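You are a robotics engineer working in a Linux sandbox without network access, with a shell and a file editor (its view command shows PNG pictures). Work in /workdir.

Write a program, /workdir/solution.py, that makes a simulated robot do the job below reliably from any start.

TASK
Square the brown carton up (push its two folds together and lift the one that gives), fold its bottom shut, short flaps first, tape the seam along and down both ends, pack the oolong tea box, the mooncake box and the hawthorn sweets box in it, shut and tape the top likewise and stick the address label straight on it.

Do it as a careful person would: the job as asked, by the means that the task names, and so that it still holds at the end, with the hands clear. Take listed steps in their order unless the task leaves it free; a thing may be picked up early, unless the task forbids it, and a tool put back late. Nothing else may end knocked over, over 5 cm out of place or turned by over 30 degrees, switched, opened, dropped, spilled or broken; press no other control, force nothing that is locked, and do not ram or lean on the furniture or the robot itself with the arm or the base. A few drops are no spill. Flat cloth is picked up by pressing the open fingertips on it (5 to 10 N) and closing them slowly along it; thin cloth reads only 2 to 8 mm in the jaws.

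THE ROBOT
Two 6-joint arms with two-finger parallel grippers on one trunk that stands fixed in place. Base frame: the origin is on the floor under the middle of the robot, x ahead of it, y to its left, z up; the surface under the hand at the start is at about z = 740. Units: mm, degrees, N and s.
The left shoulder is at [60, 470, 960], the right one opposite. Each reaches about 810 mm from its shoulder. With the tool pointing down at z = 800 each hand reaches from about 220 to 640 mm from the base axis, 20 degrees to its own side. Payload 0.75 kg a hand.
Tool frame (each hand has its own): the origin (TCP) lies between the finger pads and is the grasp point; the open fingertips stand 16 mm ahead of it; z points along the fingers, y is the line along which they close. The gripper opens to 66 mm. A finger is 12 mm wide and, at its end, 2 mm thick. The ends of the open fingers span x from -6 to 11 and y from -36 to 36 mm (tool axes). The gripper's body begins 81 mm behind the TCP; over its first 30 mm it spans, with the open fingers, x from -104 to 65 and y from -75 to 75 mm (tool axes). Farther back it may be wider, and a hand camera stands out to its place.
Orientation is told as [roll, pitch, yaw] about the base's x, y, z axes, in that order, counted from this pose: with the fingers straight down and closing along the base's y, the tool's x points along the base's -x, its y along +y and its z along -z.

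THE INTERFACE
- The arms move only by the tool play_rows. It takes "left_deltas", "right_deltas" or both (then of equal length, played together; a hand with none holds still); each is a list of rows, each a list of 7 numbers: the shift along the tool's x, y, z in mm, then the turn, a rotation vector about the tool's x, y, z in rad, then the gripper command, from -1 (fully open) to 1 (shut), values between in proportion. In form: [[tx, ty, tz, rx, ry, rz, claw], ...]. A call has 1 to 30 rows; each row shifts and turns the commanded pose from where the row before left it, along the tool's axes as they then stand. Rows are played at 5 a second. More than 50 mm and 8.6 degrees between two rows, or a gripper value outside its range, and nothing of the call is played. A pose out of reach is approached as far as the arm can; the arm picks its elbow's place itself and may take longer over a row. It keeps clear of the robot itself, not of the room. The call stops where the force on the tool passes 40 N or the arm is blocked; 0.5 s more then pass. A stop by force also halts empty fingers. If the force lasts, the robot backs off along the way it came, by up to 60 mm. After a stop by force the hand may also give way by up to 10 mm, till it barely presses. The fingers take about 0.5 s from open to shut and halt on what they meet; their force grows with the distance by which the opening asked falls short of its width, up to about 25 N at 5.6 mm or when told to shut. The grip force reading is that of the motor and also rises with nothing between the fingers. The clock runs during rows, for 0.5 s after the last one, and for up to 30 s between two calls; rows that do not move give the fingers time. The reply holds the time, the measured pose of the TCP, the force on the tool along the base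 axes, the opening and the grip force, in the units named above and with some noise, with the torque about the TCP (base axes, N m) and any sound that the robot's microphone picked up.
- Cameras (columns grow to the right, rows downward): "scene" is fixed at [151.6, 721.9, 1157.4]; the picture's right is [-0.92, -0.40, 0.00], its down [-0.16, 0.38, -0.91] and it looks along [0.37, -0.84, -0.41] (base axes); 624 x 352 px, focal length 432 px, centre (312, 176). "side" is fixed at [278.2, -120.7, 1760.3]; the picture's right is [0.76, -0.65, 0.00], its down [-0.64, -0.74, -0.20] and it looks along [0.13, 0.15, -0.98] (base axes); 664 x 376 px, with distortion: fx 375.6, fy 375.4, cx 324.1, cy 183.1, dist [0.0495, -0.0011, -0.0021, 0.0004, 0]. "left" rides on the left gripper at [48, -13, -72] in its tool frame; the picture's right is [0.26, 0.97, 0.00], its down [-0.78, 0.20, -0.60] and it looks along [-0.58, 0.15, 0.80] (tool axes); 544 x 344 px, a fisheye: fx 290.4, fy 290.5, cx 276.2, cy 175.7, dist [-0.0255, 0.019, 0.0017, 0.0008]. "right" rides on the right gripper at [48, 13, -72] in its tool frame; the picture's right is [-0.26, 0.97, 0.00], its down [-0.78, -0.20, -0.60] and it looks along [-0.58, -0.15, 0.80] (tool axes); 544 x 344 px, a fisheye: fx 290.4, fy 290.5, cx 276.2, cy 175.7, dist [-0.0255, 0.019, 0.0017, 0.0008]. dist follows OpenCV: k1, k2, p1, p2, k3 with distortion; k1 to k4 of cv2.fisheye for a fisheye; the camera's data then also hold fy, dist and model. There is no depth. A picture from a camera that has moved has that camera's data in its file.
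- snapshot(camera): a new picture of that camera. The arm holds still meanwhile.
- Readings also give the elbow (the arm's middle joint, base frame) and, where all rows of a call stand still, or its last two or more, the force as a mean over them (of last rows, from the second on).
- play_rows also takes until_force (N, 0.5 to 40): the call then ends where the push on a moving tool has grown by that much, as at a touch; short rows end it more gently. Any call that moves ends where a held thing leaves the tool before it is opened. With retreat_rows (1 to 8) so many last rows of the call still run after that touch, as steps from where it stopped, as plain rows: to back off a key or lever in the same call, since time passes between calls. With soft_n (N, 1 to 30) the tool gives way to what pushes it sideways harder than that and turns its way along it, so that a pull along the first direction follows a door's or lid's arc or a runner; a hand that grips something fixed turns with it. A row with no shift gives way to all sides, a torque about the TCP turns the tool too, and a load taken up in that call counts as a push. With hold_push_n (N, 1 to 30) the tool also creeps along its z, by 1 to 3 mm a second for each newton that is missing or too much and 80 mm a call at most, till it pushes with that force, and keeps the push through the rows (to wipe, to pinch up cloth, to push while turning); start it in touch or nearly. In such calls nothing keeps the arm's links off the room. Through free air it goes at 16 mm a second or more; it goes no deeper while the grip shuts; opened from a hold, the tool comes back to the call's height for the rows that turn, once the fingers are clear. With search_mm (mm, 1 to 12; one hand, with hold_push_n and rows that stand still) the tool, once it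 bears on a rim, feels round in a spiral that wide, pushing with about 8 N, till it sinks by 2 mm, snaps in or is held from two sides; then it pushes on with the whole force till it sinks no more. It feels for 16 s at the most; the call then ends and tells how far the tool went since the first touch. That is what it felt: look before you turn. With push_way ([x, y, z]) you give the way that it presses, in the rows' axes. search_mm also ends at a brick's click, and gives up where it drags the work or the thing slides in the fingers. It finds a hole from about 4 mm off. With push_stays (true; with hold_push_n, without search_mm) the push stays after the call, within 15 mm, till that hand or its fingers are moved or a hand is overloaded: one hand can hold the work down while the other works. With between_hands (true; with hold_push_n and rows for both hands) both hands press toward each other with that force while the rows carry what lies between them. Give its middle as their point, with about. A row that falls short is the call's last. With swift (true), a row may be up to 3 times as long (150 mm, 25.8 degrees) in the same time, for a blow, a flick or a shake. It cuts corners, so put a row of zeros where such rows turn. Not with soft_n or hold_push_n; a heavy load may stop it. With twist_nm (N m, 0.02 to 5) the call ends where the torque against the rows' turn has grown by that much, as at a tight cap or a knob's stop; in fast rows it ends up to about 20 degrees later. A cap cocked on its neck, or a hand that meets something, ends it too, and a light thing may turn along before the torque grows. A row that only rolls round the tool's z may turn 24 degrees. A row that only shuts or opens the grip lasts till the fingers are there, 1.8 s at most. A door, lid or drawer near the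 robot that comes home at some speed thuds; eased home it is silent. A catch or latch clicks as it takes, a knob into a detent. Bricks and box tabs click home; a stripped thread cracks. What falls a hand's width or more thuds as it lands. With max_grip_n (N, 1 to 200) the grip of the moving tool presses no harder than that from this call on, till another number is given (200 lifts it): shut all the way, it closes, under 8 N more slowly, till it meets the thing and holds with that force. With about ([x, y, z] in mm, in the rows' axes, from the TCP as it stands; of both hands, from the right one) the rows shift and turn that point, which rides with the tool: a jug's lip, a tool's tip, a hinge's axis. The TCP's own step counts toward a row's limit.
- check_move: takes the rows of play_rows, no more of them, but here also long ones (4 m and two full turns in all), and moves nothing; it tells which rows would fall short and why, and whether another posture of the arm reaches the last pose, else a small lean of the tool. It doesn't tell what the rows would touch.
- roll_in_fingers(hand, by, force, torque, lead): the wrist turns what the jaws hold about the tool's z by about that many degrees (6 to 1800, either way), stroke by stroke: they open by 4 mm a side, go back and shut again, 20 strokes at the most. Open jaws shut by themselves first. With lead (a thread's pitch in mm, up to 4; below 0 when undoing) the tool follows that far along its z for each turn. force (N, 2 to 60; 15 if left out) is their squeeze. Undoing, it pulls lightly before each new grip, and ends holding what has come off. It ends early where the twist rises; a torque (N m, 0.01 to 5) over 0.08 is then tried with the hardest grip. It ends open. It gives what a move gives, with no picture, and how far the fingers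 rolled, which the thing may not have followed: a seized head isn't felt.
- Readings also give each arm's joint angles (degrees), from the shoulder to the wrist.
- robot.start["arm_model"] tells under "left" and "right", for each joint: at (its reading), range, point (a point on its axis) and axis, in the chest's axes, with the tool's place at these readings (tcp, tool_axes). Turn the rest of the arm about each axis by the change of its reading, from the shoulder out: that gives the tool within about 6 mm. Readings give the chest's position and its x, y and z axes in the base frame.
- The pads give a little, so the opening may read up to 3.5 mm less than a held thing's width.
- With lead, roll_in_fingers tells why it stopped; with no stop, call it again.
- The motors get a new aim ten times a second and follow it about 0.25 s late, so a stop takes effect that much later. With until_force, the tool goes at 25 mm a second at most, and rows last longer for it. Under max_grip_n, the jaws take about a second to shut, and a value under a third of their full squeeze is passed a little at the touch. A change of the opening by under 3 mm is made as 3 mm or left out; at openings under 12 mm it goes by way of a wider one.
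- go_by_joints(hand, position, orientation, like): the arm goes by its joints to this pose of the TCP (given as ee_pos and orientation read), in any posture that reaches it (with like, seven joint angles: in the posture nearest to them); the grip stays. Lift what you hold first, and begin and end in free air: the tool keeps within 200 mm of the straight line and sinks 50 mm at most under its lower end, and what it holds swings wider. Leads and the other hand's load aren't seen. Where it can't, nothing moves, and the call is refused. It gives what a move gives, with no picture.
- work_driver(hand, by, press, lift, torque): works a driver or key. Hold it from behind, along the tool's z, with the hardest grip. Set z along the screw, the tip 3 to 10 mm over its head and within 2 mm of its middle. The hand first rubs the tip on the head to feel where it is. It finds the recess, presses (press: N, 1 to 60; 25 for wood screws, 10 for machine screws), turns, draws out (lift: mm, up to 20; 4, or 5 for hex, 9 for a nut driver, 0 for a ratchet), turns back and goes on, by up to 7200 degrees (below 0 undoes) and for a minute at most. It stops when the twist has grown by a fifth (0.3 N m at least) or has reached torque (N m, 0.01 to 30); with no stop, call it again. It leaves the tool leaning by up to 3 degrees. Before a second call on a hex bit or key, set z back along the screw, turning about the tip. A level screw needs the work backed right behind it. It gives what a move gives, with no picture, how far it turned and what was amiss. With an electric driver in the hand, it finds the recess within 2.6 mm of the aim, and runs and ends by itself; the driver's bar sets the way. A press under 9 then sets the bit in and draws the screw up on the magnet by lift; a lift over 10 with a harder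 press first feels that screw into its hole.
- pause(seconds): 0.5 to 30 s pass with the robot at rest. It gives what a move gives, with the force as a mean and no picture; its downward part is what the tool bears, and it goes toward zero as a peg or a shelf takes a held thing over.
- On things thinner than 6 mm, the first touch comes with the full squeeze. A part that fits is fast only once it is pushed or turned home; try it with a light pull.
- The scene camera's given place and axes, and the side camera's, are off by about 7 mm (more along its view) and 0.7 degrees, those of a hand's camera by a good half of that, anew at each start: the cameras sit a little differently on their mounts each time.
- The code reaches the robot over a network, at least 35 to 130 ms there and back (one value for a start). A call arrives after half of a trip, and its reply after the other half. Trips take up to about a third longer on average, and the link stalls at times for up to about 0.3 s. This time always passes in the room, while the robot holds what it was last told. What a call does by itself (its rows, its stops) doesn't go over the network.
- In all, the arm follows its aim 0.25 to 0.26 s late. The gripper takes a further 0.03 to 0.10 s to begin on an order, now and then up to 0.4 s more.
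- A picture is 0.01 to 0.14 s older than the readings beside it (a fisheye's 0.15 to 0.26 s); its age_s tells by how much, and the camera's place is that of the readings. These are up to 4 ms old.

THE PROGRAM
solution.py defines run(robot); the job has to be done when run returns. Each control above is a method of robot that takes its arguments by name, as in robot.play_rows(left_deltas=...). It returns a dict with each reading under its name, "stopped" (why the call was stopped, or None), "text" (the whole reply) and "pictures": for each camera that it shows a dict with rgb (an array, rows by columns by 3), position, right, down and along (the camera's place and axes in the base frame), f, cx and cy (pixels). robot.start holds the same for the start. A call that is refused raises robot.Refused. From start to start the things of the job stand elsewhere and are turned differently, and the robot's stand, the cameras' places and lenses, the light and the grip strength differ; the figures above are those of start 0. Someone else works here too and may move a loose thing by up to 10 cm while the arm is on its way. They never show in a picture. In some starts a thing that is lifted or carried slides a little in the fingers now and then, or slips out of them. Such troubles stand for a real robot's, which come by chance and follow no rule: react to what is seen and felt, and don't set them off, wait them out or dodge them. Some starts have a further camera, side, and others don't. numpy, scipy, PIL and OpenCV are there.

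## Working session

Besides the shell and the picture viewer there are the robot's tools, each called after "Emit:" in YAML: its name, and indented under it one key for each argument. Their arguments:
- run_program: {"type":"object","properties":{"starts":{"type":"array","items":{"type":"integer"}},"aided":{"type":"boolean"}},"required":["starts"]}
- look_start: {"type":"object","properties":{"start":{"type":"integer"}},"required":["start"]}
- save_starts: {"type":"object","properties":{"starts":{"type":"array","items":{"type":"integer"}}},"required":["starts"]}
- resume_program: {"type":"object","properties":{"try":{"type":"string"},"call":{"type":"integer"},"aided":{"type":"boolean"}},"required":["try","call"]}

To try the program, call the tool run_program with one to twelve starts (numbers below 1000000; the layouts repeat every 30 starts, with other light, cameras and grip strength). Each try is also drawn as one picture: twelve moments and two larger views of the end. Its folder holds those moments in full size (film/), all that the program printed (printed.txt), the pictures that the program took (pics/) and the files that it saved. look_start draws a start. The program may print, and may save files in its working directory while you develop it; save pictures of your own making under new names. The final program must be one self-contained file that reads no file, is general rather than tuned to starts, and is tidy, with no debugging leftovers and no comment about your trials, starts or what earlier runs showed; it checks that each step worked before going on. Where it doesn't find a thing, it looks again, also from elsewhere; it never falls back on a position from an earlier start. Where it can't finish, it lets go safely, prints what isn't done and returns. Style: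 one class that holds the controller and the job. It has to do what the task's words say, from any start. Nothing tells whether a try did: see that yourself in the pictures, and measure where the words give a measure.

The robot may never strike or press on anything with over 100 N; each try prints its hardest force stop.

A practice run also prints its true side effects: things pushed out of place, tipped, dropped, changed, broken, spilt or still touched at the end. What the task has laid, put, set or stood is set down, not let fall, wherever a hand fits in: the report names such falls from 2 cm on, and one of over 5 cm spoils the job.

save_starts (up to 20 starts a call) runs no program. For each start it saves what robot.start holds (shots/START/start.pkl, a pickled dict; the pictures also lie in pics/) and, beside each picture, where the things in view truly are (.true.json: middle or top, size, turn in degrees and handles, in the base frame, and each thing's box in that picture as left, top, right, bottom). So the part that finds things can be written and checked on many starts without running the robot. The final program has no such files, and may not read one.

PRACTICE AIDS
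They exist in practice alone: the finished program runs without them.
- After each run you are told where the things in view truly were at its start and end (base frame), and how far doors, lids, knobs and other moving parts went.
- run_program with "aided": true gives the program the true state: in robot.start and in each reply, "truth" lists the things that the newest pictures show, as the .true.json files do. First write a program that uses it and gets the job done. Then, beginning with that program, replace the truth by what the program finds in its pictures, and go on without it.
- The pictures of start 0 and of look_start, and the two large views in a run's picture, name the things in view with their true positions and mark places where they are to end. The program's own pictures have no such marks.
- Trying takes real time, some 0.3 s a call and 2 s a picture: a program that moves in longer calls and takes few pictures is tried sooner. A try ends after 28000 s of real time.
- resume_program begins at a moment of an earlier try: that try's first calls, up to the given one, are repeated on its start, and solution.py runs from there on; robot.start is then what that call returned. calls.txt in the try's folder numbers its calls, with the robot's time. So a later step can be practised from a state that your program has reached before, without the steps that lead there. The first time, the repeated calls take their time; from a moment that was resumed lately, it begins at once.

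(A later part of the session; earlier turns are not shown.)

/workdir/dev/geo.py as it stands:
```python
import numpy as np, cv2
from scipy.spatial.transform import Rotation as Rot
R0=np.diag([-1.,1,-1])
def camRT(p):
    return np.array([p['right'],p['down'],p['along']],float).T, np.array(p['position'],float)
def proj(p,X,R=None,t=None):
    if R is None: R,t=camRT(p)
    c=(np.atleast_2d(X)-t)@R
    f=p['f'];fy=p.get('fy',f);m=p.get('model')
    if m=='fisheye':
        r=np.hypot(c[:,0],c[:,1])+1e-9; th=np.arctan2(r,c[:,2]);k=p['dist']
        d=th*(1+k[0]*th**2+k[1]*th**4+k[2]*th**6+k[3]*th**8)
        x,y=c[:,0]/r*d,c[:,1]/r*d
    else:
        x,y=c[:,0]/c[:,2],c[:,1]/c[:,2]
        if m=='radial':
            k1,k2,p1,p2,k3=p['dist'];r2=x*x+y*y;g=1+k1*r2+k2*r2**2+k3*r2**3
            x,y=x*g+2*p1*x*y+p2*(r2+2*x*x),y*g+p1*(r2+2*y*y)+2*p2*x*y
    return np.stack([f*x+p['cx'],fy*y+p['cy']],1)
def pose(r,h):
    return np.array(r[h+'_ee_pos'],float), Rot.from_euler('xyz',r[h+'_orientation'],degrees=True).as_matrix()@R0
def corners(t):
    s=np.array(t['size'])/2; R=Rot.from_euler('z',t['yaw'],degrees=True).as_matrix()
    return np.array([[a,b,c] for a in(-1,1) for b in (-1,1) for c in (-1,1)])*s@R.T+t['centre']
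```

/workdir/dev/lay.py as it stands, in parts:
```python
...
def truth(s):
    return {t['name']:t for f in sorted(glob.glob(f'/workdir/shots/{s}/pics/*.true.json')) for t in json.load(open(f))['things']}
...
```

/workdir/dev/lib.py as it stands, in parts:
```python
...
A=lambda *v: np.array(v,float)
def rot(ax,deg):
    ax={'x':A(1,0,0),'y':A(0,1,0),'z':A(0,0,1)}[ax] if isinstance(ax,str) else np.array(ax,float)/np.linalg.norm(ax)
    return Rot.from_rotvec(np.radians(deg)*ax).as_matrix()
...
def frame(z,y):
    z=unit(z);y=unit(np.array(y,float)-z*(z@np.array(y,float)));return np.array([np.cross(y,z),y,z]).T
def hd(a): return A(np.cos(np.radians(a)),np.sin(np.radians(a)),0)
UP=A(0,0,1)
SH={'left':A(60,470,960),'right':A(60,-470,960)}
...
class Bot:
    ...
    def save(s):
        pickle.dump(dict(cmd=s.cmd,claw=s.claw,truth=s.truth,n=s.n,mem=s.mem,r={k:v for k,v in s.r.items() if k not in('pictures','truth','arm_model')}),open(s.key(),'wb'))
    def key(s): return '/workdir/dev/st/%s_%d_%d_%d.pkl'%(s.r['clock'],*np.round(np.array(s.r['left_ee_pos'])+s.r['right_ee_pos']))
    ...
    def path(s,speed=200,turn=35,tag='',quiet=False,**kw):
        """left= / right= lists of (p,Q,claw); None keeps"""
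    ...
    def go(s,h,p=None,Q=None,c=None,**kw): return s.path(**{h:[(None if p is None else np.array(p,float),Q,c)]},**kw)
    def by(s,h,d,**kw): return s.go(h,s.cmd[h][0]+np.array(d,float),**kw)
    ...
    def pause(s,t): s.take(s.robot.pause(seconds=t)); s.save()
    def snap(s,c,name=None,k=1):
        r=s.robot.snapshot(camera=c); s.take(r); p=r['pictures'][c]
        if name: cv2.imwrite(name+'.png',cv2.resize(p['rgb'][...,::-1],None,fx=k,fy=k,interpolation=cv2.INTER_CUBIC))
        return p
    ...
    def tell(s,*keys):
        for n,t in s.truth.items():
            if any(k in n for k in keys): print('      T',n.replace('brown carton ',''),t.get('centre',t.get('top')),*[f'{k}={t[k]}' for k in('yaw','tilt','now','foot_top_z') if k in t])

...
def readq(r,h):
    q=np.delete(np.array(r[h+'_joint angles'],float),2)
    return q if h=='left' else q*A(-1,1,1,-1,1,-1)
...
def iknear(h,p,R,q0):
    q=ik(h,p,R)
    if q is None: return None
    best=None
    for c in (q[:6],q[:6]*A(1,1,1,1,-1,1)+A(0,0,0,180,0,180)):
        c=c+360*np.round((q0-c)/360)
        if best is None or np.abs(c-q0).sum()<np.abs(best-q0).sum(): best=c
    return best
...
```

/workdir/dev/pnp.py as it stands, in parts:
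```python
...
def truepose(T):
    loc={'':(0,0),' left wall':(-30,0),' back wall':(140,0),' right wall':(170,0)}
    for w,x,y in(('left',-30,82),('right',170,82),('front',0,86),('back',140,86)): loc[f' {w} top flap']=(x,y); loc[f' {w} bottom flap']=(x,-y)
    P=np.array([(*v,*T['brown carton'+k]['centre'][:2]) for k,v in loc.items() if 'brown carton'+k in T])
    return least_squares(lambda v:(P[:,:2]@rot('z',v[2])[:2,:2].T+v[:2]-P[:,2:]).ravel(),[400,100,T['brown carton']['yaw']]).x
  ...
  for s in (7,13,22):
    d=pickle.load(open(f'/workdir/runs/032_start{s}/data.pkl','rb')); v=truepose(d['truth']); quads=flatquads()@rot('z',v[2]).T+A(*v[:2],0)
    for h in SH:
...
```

View /workdir/v/m.png

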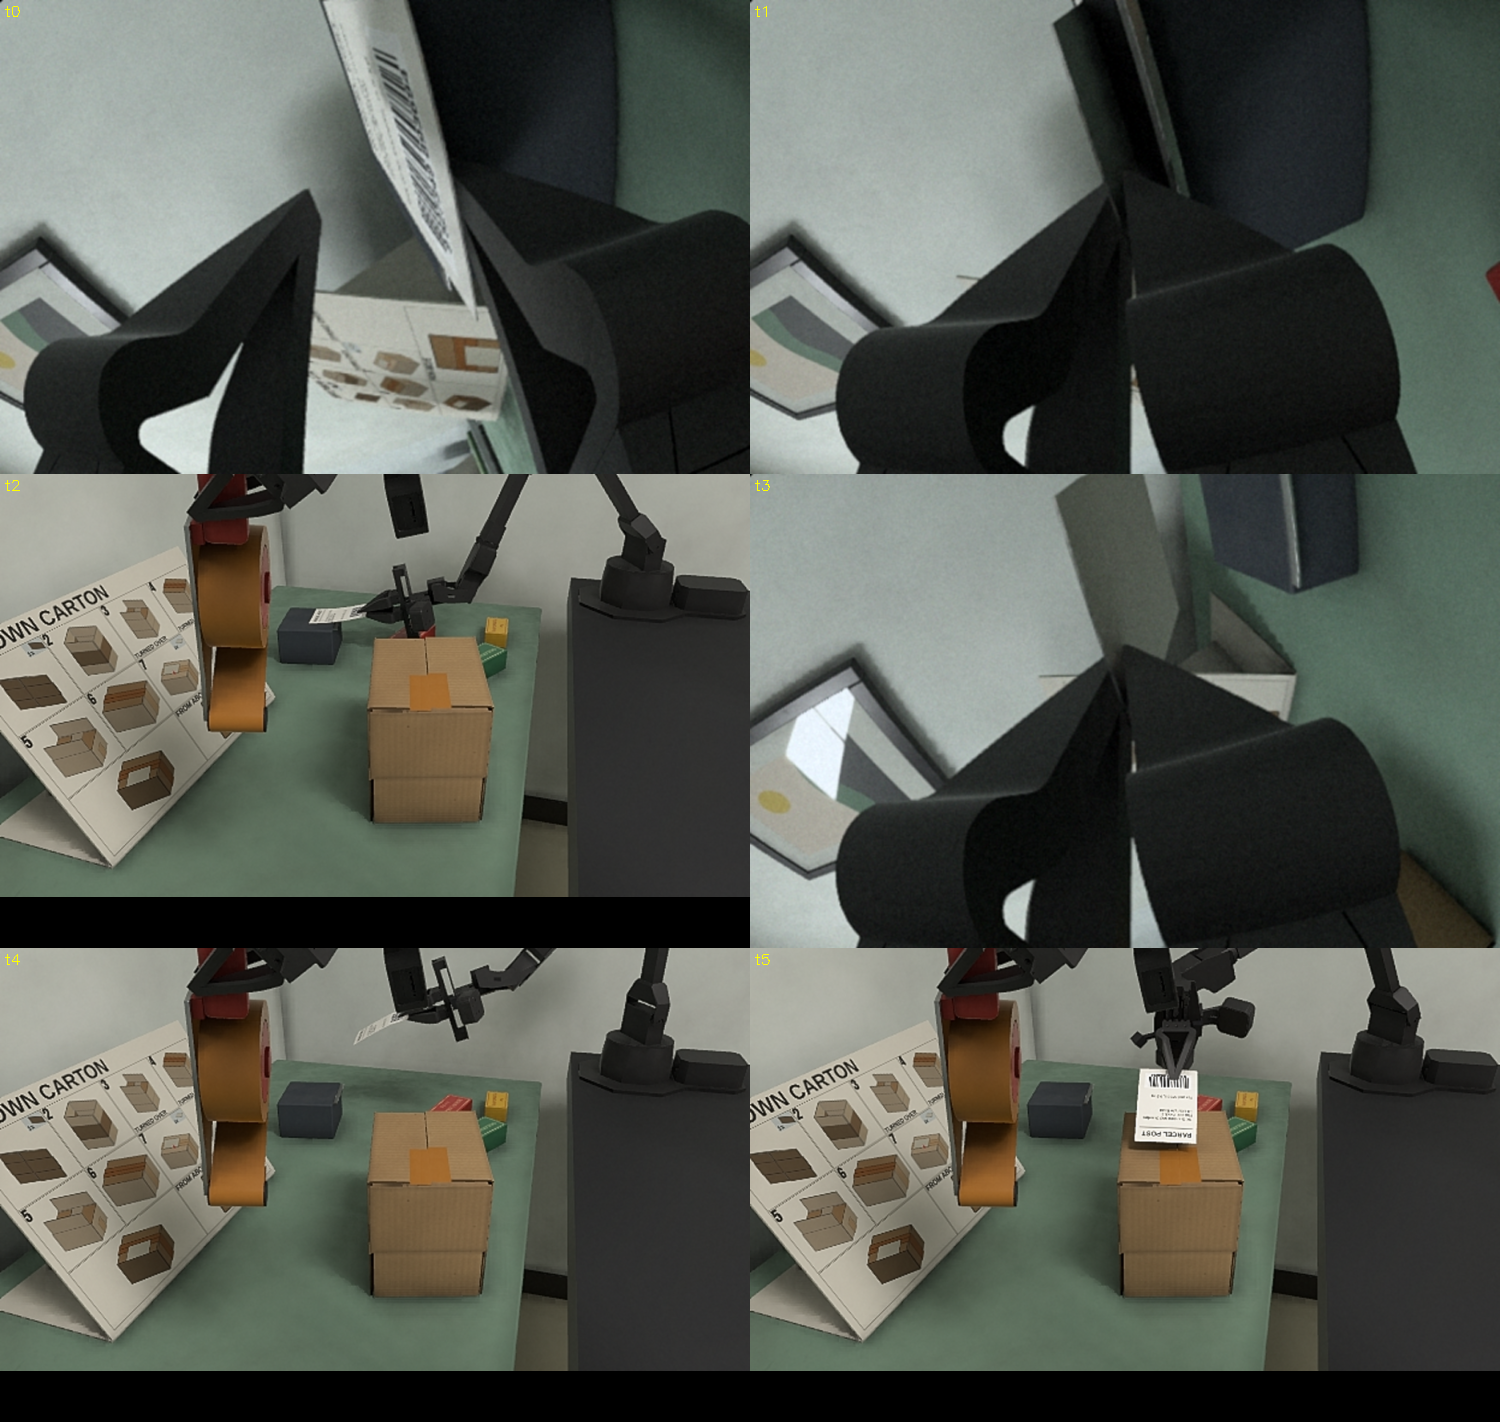

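```bash
cd /workdir
cat > solution.py <<'E'
import sys; sys.path.insert(0,'/workdir/dev')
from lib import *
def run(robot):
    b=Bot(robot); L='left'; R='right'
    def Q(a,t): return rot('z',a)@rot('y',t)@frame(A(1,0,0),-UP)
    C=A(372.5,71,915); d=hd(104); n=hd(14); E=C+57*d-12*n
    for i,a in enumerate((45,35,25,15,5,0)):
        w=E+115*(-d*np.cos(np.radians(a))+UP*np.sin(np.radians(a)))
        b.go(R,w,Q(106,22),speed=40); b.tell('address')
        if i in (2,5): b.snap('scene',f't{i}',1.5)
    b.go(R,c=.6); b.pause(1); b.tell('address'); b.snap('scene','t6',1.5)
    b.by(R,-d*35+UP*5,speed=30); b.tell('address'); b.snap('scene','t7',1.5)
    b.by(R,UP*80,speed=60); b.tell('address'); b.snap('scene','t8',1.5)
    b.go(R,C+UP*60,Q(104,55),1.,speed=80,quiet=True);  b.go(R,C-UP*8,speed=40); b.pause(1); b.by(R,UP*80,speed=60); b.tell('address'); b.snap('scene','t9',1.5)
E
python3 dev/dry.py 7 126 | grep -v ' T '
```

```text
dry ok
```

Emit:
resume_program:
  try: "042_start7"
  call: 126
  aided: true

```text
start 7: the program ran to its end; ended at 256 s after 20 calls; force stops 2, the hardest at 130 N; side effects: pc label is still touched; parcel front bottom is still touched; pc gun is still touched; picture: runs/043_start7/film.png
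truly, at the start (base frame, mm): brown carton middle [420.0, 109.0, 742.0], turned -88.0 degrees; oolong tea box middle [336.0, -268.0, 760.0], turned 60.0 degrees; brown carton inside top [375.0, 107.0, 813.0], turned -88.0 degrees; mooncake box middle [459.0, -354.0, 758.0], turned 76.0 degrees; hawthorn sweets box middle [320.0, -436.0, 756.0], turned -87.0 degrees; address label middle [651.0, -282.0, 815.0], turned -79.0 degrees; brown carton left bottom flap middle [336.0, 135.0, 748.0], turned to 0.0 degrees (shut 90.0, open 0.0); brown carton front bottom flap middle [334.0, 105.0, 742.0], turned to 0.0 degrees (shut 90.0, open 0.0); brown carton left wall middle [419.0, 139.0, 748.0], turned to 2.0 degrees (shut 90.0, open 0.0); brown carton back bottom flap middle [339.0, -35.0, 751.0], turned to 0.0 degrees (shut 90.0, open 0.0); brown carton back wall middle [426.0, -31.0, 751.0], turned to 178.0 degrees (shut 90.0, open 0.0); brown carton right bottom flap middle [345.0, -65.0, 744.0], turned to -0.0 degrees (shut 90.0, open 0.0); brown carton left top flap middle [501.0, 142.0, 748.0], turned to 0.0 degrees (shut 90.0, open 0.0); brown carton front top flap middle [506.0, 112.0, 742.0], turned to 0.0 degrees (shut 90.0, open 0.0); brown carton right wall middle [427.0, -62.0, 744.0], turned to 2.0 degrees (shut 90.0, open 0.0); brown carton back top flap middle [512.0, -28.0, 751.0], turned to 0.0 degrees (shut 90.0, open 0.0)
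truly, at the end (base frame, mm): brown carton middle [327.0, 90.0, 970.0], turned -84.0 degrees; oolong tea box middle [336.0, -268.0, 760.0], turned 60.0 degrees; brown carton inside top [391.0, 119.0, 1017.0], turned -84.0 degrees; mooncake box middle [409.0, -369.0, 758.0], turned 76.0 degrees; hawthorn sweets box middle [320.0, -436.0, 756.0], turned -87.0 degrees; address label middle [389.0, 122.0, 1028.0], turned 9.0 degrees; brown carton right bottom flap middle [396.0, 63.0, 1046.0], turned to 89.9 degrees (shut 90.0, open 0.0); brown carton front bottom flap middle [355.0, 116.0, 1019.0], turned to 90.1 degrees (shut 90.0, open 0.0); brown carton back bottom flap middle [425.0, 132.0, 1023.0], turned to 90.3 degrees (shut 90.0, open 0.0); brown carton right wall middle [407.0, 12.0, 1020.0], turned to 92.3 degrees (shut 90.0, open 0.0); red tape gun middle [496.0, 310.0, 1119.0], turned -48.0 degrees; brown carton back wall middle [468.0, 117.0, 981.0], turned to 87.7 degrees (shut 90.0, open 0.0); brown carton left bottom flap middle [386.0, 182.0, 989.0], turned to 89.9 degrees (shut 90.0, open 0.0); brown carton right top flap middle [419.0, -22.0, 946.0], turned to 0.0 degrees (shut 90.0, open 0.0); brown carton front top flap middle [339.0, 54.0, 893.0], turned to -1.5 degrees (shut 90.0, open 0.0); brown carton left wall middle [388.0, 195.0, 931.0], turned to 92.3 degrees (shut 90.0, open 0.0)
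truly, parts that move: brown carton left bottom flap turns from 90 (shut) to 0 (open) degrees: 0 at the start, 0 to 90 on the way, 89.9 at the end; brown carton front bottom flap turns from 90 (shut) to 0 (open) degrees: 0 at the start, 0 to 90.3 on the way, 90.1 at the end; brown carton left wall turns from 90 (shut) to 0 (open) degrees: 2 at the start, 2 to 92.5 on the way, 92.3 at the end; brown carton back bottom flap turns from 90 (shut) to 0 (open) degrees: 0 at the start, 0 to 90.3 on the way, 90.3 at the end; brown carton back wall turns from 90 (shut) to 0 (open) degrees: 178 at the start, 87.5 to 178 on the way, 87.7 at the end; brown carton right bottom flap turns from 90 (shut) to 0 (open) degrees: -0 at the start, -0 to 90 on the way, 89.9 at the end; brown carton left top flap turns from 90 (shut) to 0 (open) degrees: 0 at the start, 0 to 0 on the way, 0 at the end; brown carton front top flap turns from 90 (shut) to 0 (open) degrees: 0 at the start, -1.6 to 1.4 on the way, -1.5 at the end
#127   r 363 40 994 | -67 -0 -164 | lag -4 -4 -2 | F -4 -5 0 | w 0.3
      T address label [365.0, 87.0, 960.0] yaw=14.0 tilt=38 foot_top_z=[927.0, 993.0]
#128   r 368 32 983 | -67 1 -164 | lag -2 -0 2 | F 0 1 1 | w 0.3
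      T address label [371.0, 78.0, 948.0] yaw=14.0 tilt=39 foot_top_z=[915.0, 982.0]
#129   r 372 22 967 | -67 1 -164 | lag -0 0 3 | F 1 1 2 | w 0.3
      T address label [374.0, 73.0, 940.0] yaw=14.0 tilt=28 foot_top_z=[914.0, 966.0]
#131   r 372 15 948 | -67 1 -164 | lag -2 -1 3 | F 1 1 0 | w 0.3
      T address label [372.0, 69.0, 930.0] yaw=14.0 tilt=16 foot_top_z=[914.0, 947.0]
#132   r 373 12 932 | -68 1 -164 | lag -2 0 7 | F 0 -0 4 | w 0.3
      T address label [372.0, 67.0, 922.0] yaw=14.0 tilt=2 foot_top_z=[914.0, 930.0]
#133   r 375 13 931 | -69 1 -164 | lag -0 2 16 | F -2 -5 10 | w 0.3
      T address label [374.0, 68.0, 921.0] yaw=14.0 tilt=2 foot_top_z=[914.0, 929.0]
#135   r 375 14 933 | -69 0 -164 | lag -0 2 18 | F -2 -1 3 | w 12.5
      T address label [375.0, 67.0, 919.0] yaw=14.0 tilt=4 foot_top_z=[914.0, 924.0]
#138   r 382 -15 937 | -69 1 -164 | lag -1 7 17 | F 3 6 12 | w 10.9
      T address label [382.0, 38.0, 931.0] yaw=13.0 tilt=5 foot_top_z=[925.0, 936.0]
#140   r 381 -24 976 | -66 -2 -164 | lag -3 -2 -24 | F -0 1 -4 | w 13.4
      T address label [381.0, 29.0, 961.0] yaw=13.0 tilt=3 foot_top_z=[955.0, 966.0]
      !! ['stopped in row 9 (right hand): the force on the tool passed its limit at 42 N (the readings are from after the stop); the commanded pose is now the measured one']
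#143  STOP r 381 75 972 | -40 3 -168 | lag 0 0 0 | F -4 -5 -2 | w 3.5
#145   r 380 73 1055 | -40 3 -168 | lag -1 -2 3 | F -6 -9 -4 | w 2.9
      T address label [389.0, 122.0, 1028.0] yaw=9.0 tilt=26 foot_top_z=[997.0, 1060.0]
```

```bash
cd /workdir; d=$(ls -d runs/*_start7 | tail -1); python3 - $d <<'E'
import cv2,sys,glob,numpy as np
ims=[cv2.resize(cv2.imread(f)[110:370,400:700],None,fx=1.6,fy=1.6,interpolation=cv2.INTER_CUBIC) for f in sorted(glob.glob(sys.argv[1]+'/t?.png'))]
cv2.imwrite('/workdir/v/m.png',np.vstack([np.hstack(ims[:3]),np.hstack(ims[3:6])]))
E
```

```text
(no output)
```

View /workdir/v/m.png

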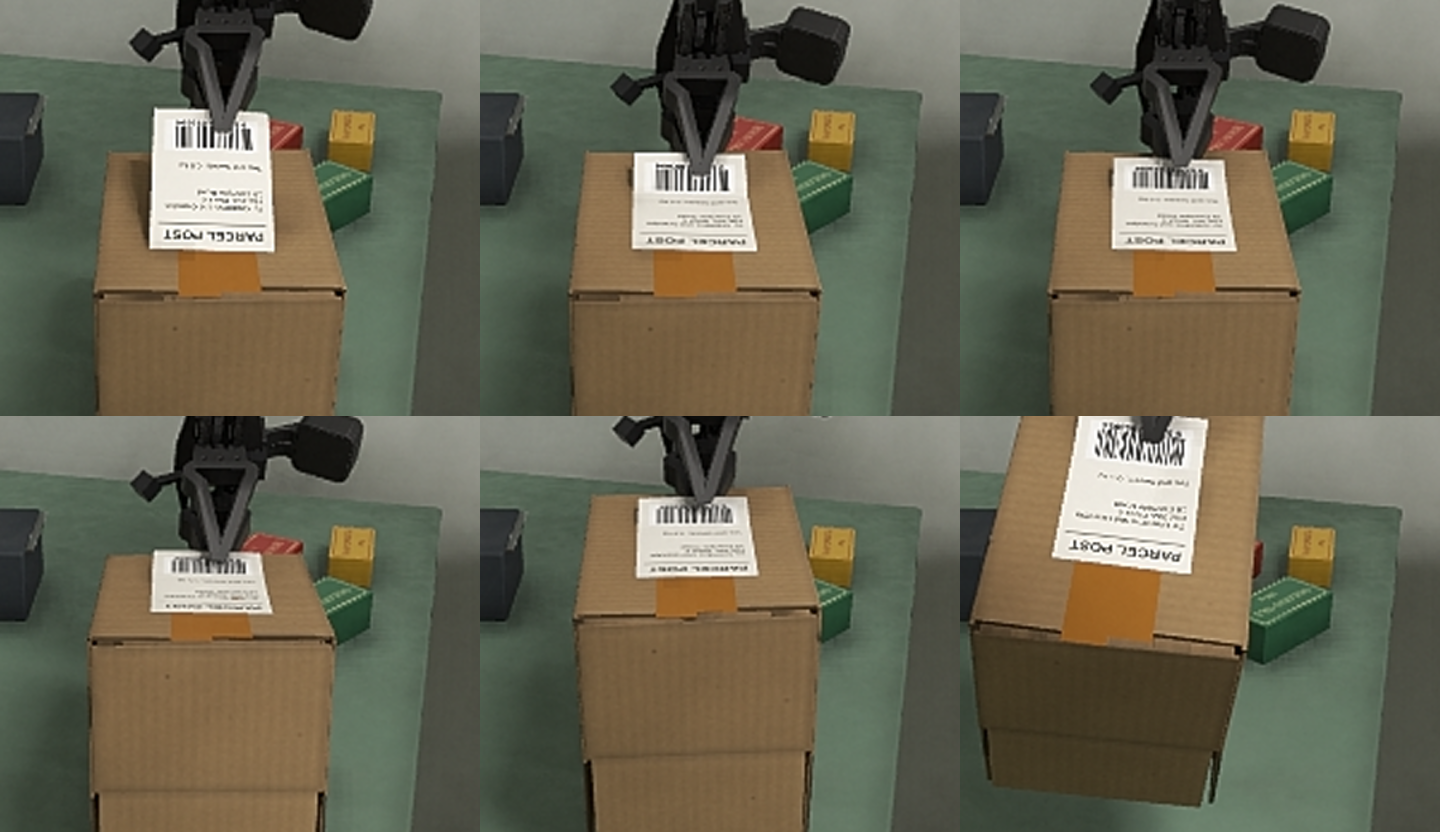

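```bash
cd /workdir
cat dev/lay.py; python3 - <<'E'
import sys; sys.path.insert(0,'/workdir/dev')
from lib import *
from lay import truth
from pnp import truepose
np.set_printoptions(precision=2)
for s in (7,13,22):
    d=pickle.load(open(f'/workdir/runs/032_start{s}/data.pkl','rb'))['D']
    for h in SH:
        q=np.array([readq(x['r'],h) for x in d]); c=np.array([iknear(h,*x['cmd'][h],readq(x['r'],h)) for x in d]); dq=np.diff(c,axis=0); e=(c-q)[1:]
        print(s,h[0],' '.join('%.2f/%.2f(%.2f)'%(np.median(e[dq[:,j]>3,j]),np.median(e[dq[:,j]<-3,j]),e[dq[:,j]>3,j].std()) for j in range(6)))
ch=np.array([[*(r:=pickle.load(open(f'/workdir/shots/{s}/start.pkl','rb')))['chest position'],*np.ravel(r['chest axes'])] for s in range(30)]); print(ch.min(0),ch.max(0))
print(r['arm_model']['left']); print(r['text'][:300]); print(r.keys())
ims=[]
for s in range(30):
    T=truth(s); im=np.full((200,300,3),255,np.uint8); f=lambda P:np.int32(np.c_[(600-P[:,1])/4,(850-P[:,0])/4]*16)
    cv2.line(im,(0,165),(300,165),(0,0,0))
    for n,t in T.items():
        col={'oolong':(0,150,0),'mooncake':(0,0,220),'hawthorn':(0,190,230),'label':(60,60,60),'red':(200,0,200),'address':(150,150,150)}.get(n.split()[0],(255,100,0) if 'carton' not in n else None)
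        if col and 'centre' in t: cv2.polylines(im,[f(corners(t)[[0,2,6,4]])],True,col,1,cv2.LINE_AA,4)
    v=truepose(T); R=rot('z',v[2])[:2,:2]; g=lambda P:f(np.array(P,float)@R.T+v[:2])
    cv2.polylines(im,[g([[-100,-121],[240,-121],[240,121],[-100,121]])],True,(30,90,150),1,cv2.LINE_AA,4); cv2.polylines(im,[g([[-100,-50],[-100,50]])],True,(30,90,150),3,cv2.LINE_AA,4)
    cv2.putText(im,'%d yaw %d'%(s,v[2]),(2,195),0,.45,(0,0,0)); cv2.rectangle(im,(0,0),(299,199),(200,200,200)); ims.append(im)
cv2.imwrite('/workdir/v/m.png',np.vstack([np.hstack(ims[i:i+6]) for i in range(0,30,6)]))
print(set(n for s in range(30) for n in truth(s) if 'carton' not in n))
E
```

```text
import sys; sys.path.insert(0,'/workdir/dev')
from lib import *
import glob
def truth(s):
    return {t['name']:t for f in sorted(glob.glob(f'/workdir/shots/{s}/pics/*.true.json')) for t in json.load(open(f))['things']}
def rect(c,yaw,x0,x1,y0,y1): return np.array([np.array(c[:2])+hd(yaw)[:2]*a+hd(yaw+90)[:2]*b for a,b in((x0,y0),(x1,y0),(x1,y1),(x0,y1))])
if __name__=='__main__':
    tiles=[]
    for s in range(30):
        T=truth(s); im=np.full((170,250,3),255,np.uint8); k=.22
        px=lambda P:np.int32(np.c_[125-P[:,1]*k,170-(P[:,0]-150)*k]*16)
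        for x in range(200,901,100): cv2.line(im,(0,int(170-(x-150)*k)),(250,int(170-(x-150)*k)),(225,225,225))
        for y in range(-500,501,100): cv2.line(im,(int(125-y*k),0),(int(125-y*k),170),(225,225,225) if y else (150,150,150))
        for n,t in T.items():
            if 'centre' not in t or 'size' not in t or 'goal' in n: continue
            a,b=t['size'][0]/2,t['size'][1]/2; R=rect(t['centre'],t['yaw'],-a,a,-b,b)
            col={'oolong':(0,150,0),'moonca':(0,0,200),'hawtho':(0,190,220),'label ':(60,60,60),'addres':(200,200,0),'red ta':(0,100,255),'brown ':(40,90,140)}.get(n[:6],(200,0,200))
            if n=='brown carton': R=rect(t['centre'],t['yaw'],-100,240,-120,120); cv2.polylines(im,[px(rect(t['centre'],t['yaw'],-100,40,-120,-50))],True,col,1,cv2.LINE_AA,4)
            cv2.polylines(im,[px(R)],True,col,1,cv2.LINE_AA,4)
        cv2.putText(im,str(s),(2,12),0,.45,(0,0,0)); im[-1]=0; im[:,-1]=0; tiles.append(im)
    cv2.imwrite('/workdir/v/m.png',np.vstack([np.hstack(tiles[i:i+6]) for i in range(0,30,6)]))
    print(set(n for s in range(30) for n in truth(s)))
7 l 0.36/0.23(0.22) 0.66/-0.83(0.21) 0.23/-0.70(0.17) -0.35/-0.53(0.46) -0.10/-0.44(0.45) 0.63/0.33(0.30)
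7 r 0.35/0.18(0.16) 0.42/-1.42(0.29) 0.53/-0.13(0.22) -0.36/-0.34(0.48) 0.19/-0.18(0.35) 0.45/0.25(0.38)
13 l 0.09/-0.07(0.19) 0.69/-1.18(0.21) 0.28/-0.44(0.15) -0.44/-0.24(0.21) -0.02/-0.07(0.26) 0.22/-0.02(0.44)
13 r 0.04/-0.31(0.16) 0.31/-1.20(0.19) 0.39/-0.25(0.13) 0.36/0.18(0.19) -0.14/-0.28(0.19) -0.08/-0.57(0.35)
22 l 0.31/0.32(0.29) 0.53/-0.92(0.31) 0.24/-0.64(0.23) -0.40/-0.35(0.37) -0.22/-0.34(0.46) 0.69/0.66(0.55)
22 r 0.18/-0.10(0.14) 0.56/-1.27(0.20) 0.30/-0.32(0.26) -0.02/-0.34(0.79) 0.11/-0.28(0.28) 0.18/-0.22(0.71)
[ -0.2  -0.2 959.8   1.    0.    0.   -0.    1.    0.    0.    0.    1. ] [  0.3   0.2 960.2   1.    0.    0.    0.    1.    0.    0.    0.    1. ]
{'at': [51.94, 17.27, 0.0, 79.72, -0.02, 83.73, 51.77], 'range': [[-175.0, 175.0], [-104.0, 70.0], [0.0, 0.0], [2.0, 178.0], [-175.0, 175.0], [-105.0, 126.0], [-175.0, 175.0]], 'point': [[60.0, 470.0, -48.0], [60.0, 470.0, 0.0], [60.0, 470.0, 0.0], [150.0, 355.1, 268.8], [272.4, 198.8, 244.4], [333.5, 120.6, 232.3], [332.8, 121.7, 127.5]], 'axis': [[0.0, 0.0, -1.0], [0.7874, 0.6165, 0.0], [0.0, 0.0, 0.0], [0.7874, 0.6165, 0.0], [-0.6119, 0.7815, 0.1218], [0.7874, 0.6165, 0.0004], [0.0075, -0.0102, 0.9999]], 'slides': [False, False, False, False, False, False, False], 'tcp': [332.1, 122.7, 32.5], 'tool_axes': [[-1.0, 0.0022, 0.0067], [0.0023, 0.9999, 0.0102], [-0.0067, 0.0102, -0.9999]]}
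clock: 0.0
left_ee_pos: [332.1, 122.7, 992.5]
left_orientation: [0.6, 0.4, -0.1]
left_wrist_force: [-0.7, 0.6, -0.5]
left_wrist_torque: [0.03, 0.03, 0.0]
left_width: 66.0
left_gripper_force: 0.0
left_joint angles: [51.9, 17.3, 0.0, 79.7, 0.0, 83.7, 51.8]
left_elbow: [149.9, 354.9, 1228.9]
right_ee_p
dict_keys(['stopped', 'text', 'clock', 'left_ee_pos', 'left_orientation', 'left_wrist_force', 'left_wrist_torque', 'left_width', 'left_gripper_force', 'left_joint angles', 'left_elbow', 'right_ee_pos', 'right_orientation', 'right_wrist_force', 'right_wrist_torque', 'right_width', 'right_gripper_force', 'right_joint angles', 'right_elbow', 'chest position', 'chest axes', 'pictures', 'arm_model'])Traceback (most recent call last):
  File "<stdin>", line 20, in <module>
  File "/workdir/dev/pnp.py", line 12, in truepose
    return least_squares(lambda v:(P[:,:2]@rot('z',v[2])[:2,:2].T+v[:2]-P[:,2:]).ravel(),[400,100,T['brown carton']['yaw']]).x
                                                                                                  ~^^^^^^^^^^^^^^^^
KeyError: 'brown carton'
```

View /workdir/v/m.png

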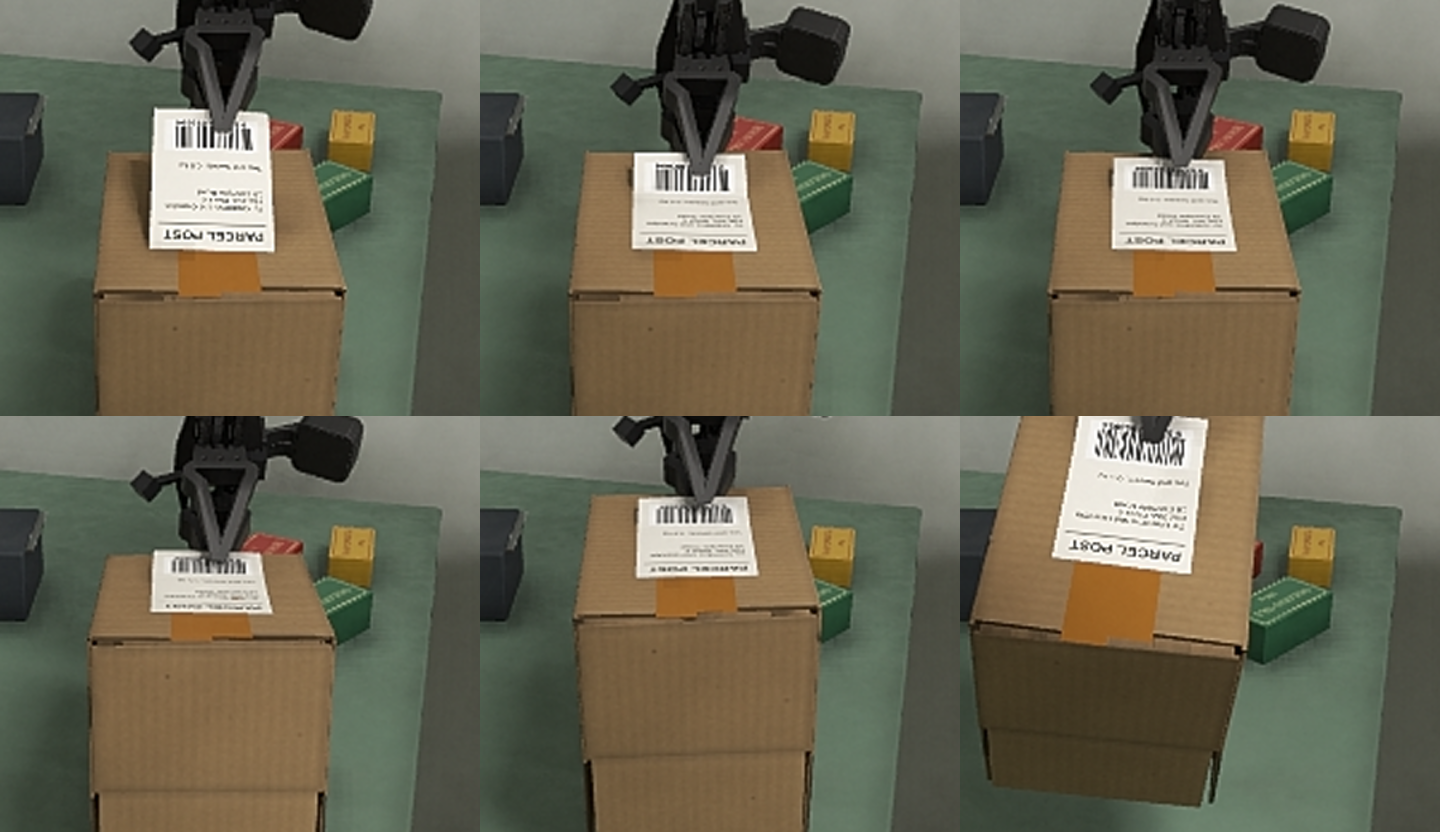

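```bash
cd /workdir; sed -i "s/\[400,100,T\['brown carton'\]\['yaw'\]\]/[400,100,T['brown carton']['yaw'] if 'brown carton' in T else T['brown carton inside']['yaw']]/" dev/pnp.py; cat > dev/lay2.py <<'E'
import sys; sys.path.insert(0,'/workdir/dev')
from lib import *
from lay import truth
from pnp import truepose
ims=[]
for s in range(30):
    T=truth(s); im=np.full((200,300,3),255,np.uint8); f=lambda P:np.int32(np.c_[(600-P[:,1])/4,(850-P[:,0])/4]*16)
    cv2.line(im,(0,165),(300,165),(0,0,0)); cv2.circle(im,((600-15)//4,(850-375)//4),2,(255,0,0),-1)
    for n,t in T.items():
        col={'oolong':(0,150,0),'mooncake':(0,0,220),'hawthorn':(0,190,230),'label':(60,60,60),'red':(200,0,200),'address':(150,150,150)}.get(n.split()[0],(255,100,0) if 'carton' not in n else None)
        if col and 'centre' in t: cv2.polylines(im,[f(corners(t)[[0,2,6,4]])],True,col,1,cv2.LINE_AA,4)
    try: v=truepose(T)
    except Exception as e: print(s,e); v=A(0,0,0)
    R=rot('z',v[2])[:2,:2]; g=lambda P:f(np.array(P,float)@R.T+v[:2])
    cv2.polylines(im,[g([[-100,-121],[240,-121],[240,121],[-100,121]])],True,(30,90,150),1,cv2.LINE_AA,4); cv2.polylines(im,[g([[-100,-50],[-100,50]])],True,(30,90,150),3,cv2.LINE_AA,4)
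    cv2.putText(im,'%d yaw %d'%(s,v[2]),(2,195),0,.45,(0,0,0)); cv2.rectangle(im,(0,0),(299,199),(200,200,200)); ims.append(im)
cv2.imwrite('/workdir/v/m.png',np.vstack([np.hstack(ims[i:i+6]) for i in range(0,30,6)]))
print(set(n for s in range(30) for n in truth(s) if 'carton' not in n))
E
python3 dev/lay2.py
```

```text
{'label feeder', 'red tape gun', 'mooncake box', 'oolong tea box', 'leaflet', 'hawthorn sweets box', 'address label'}
```

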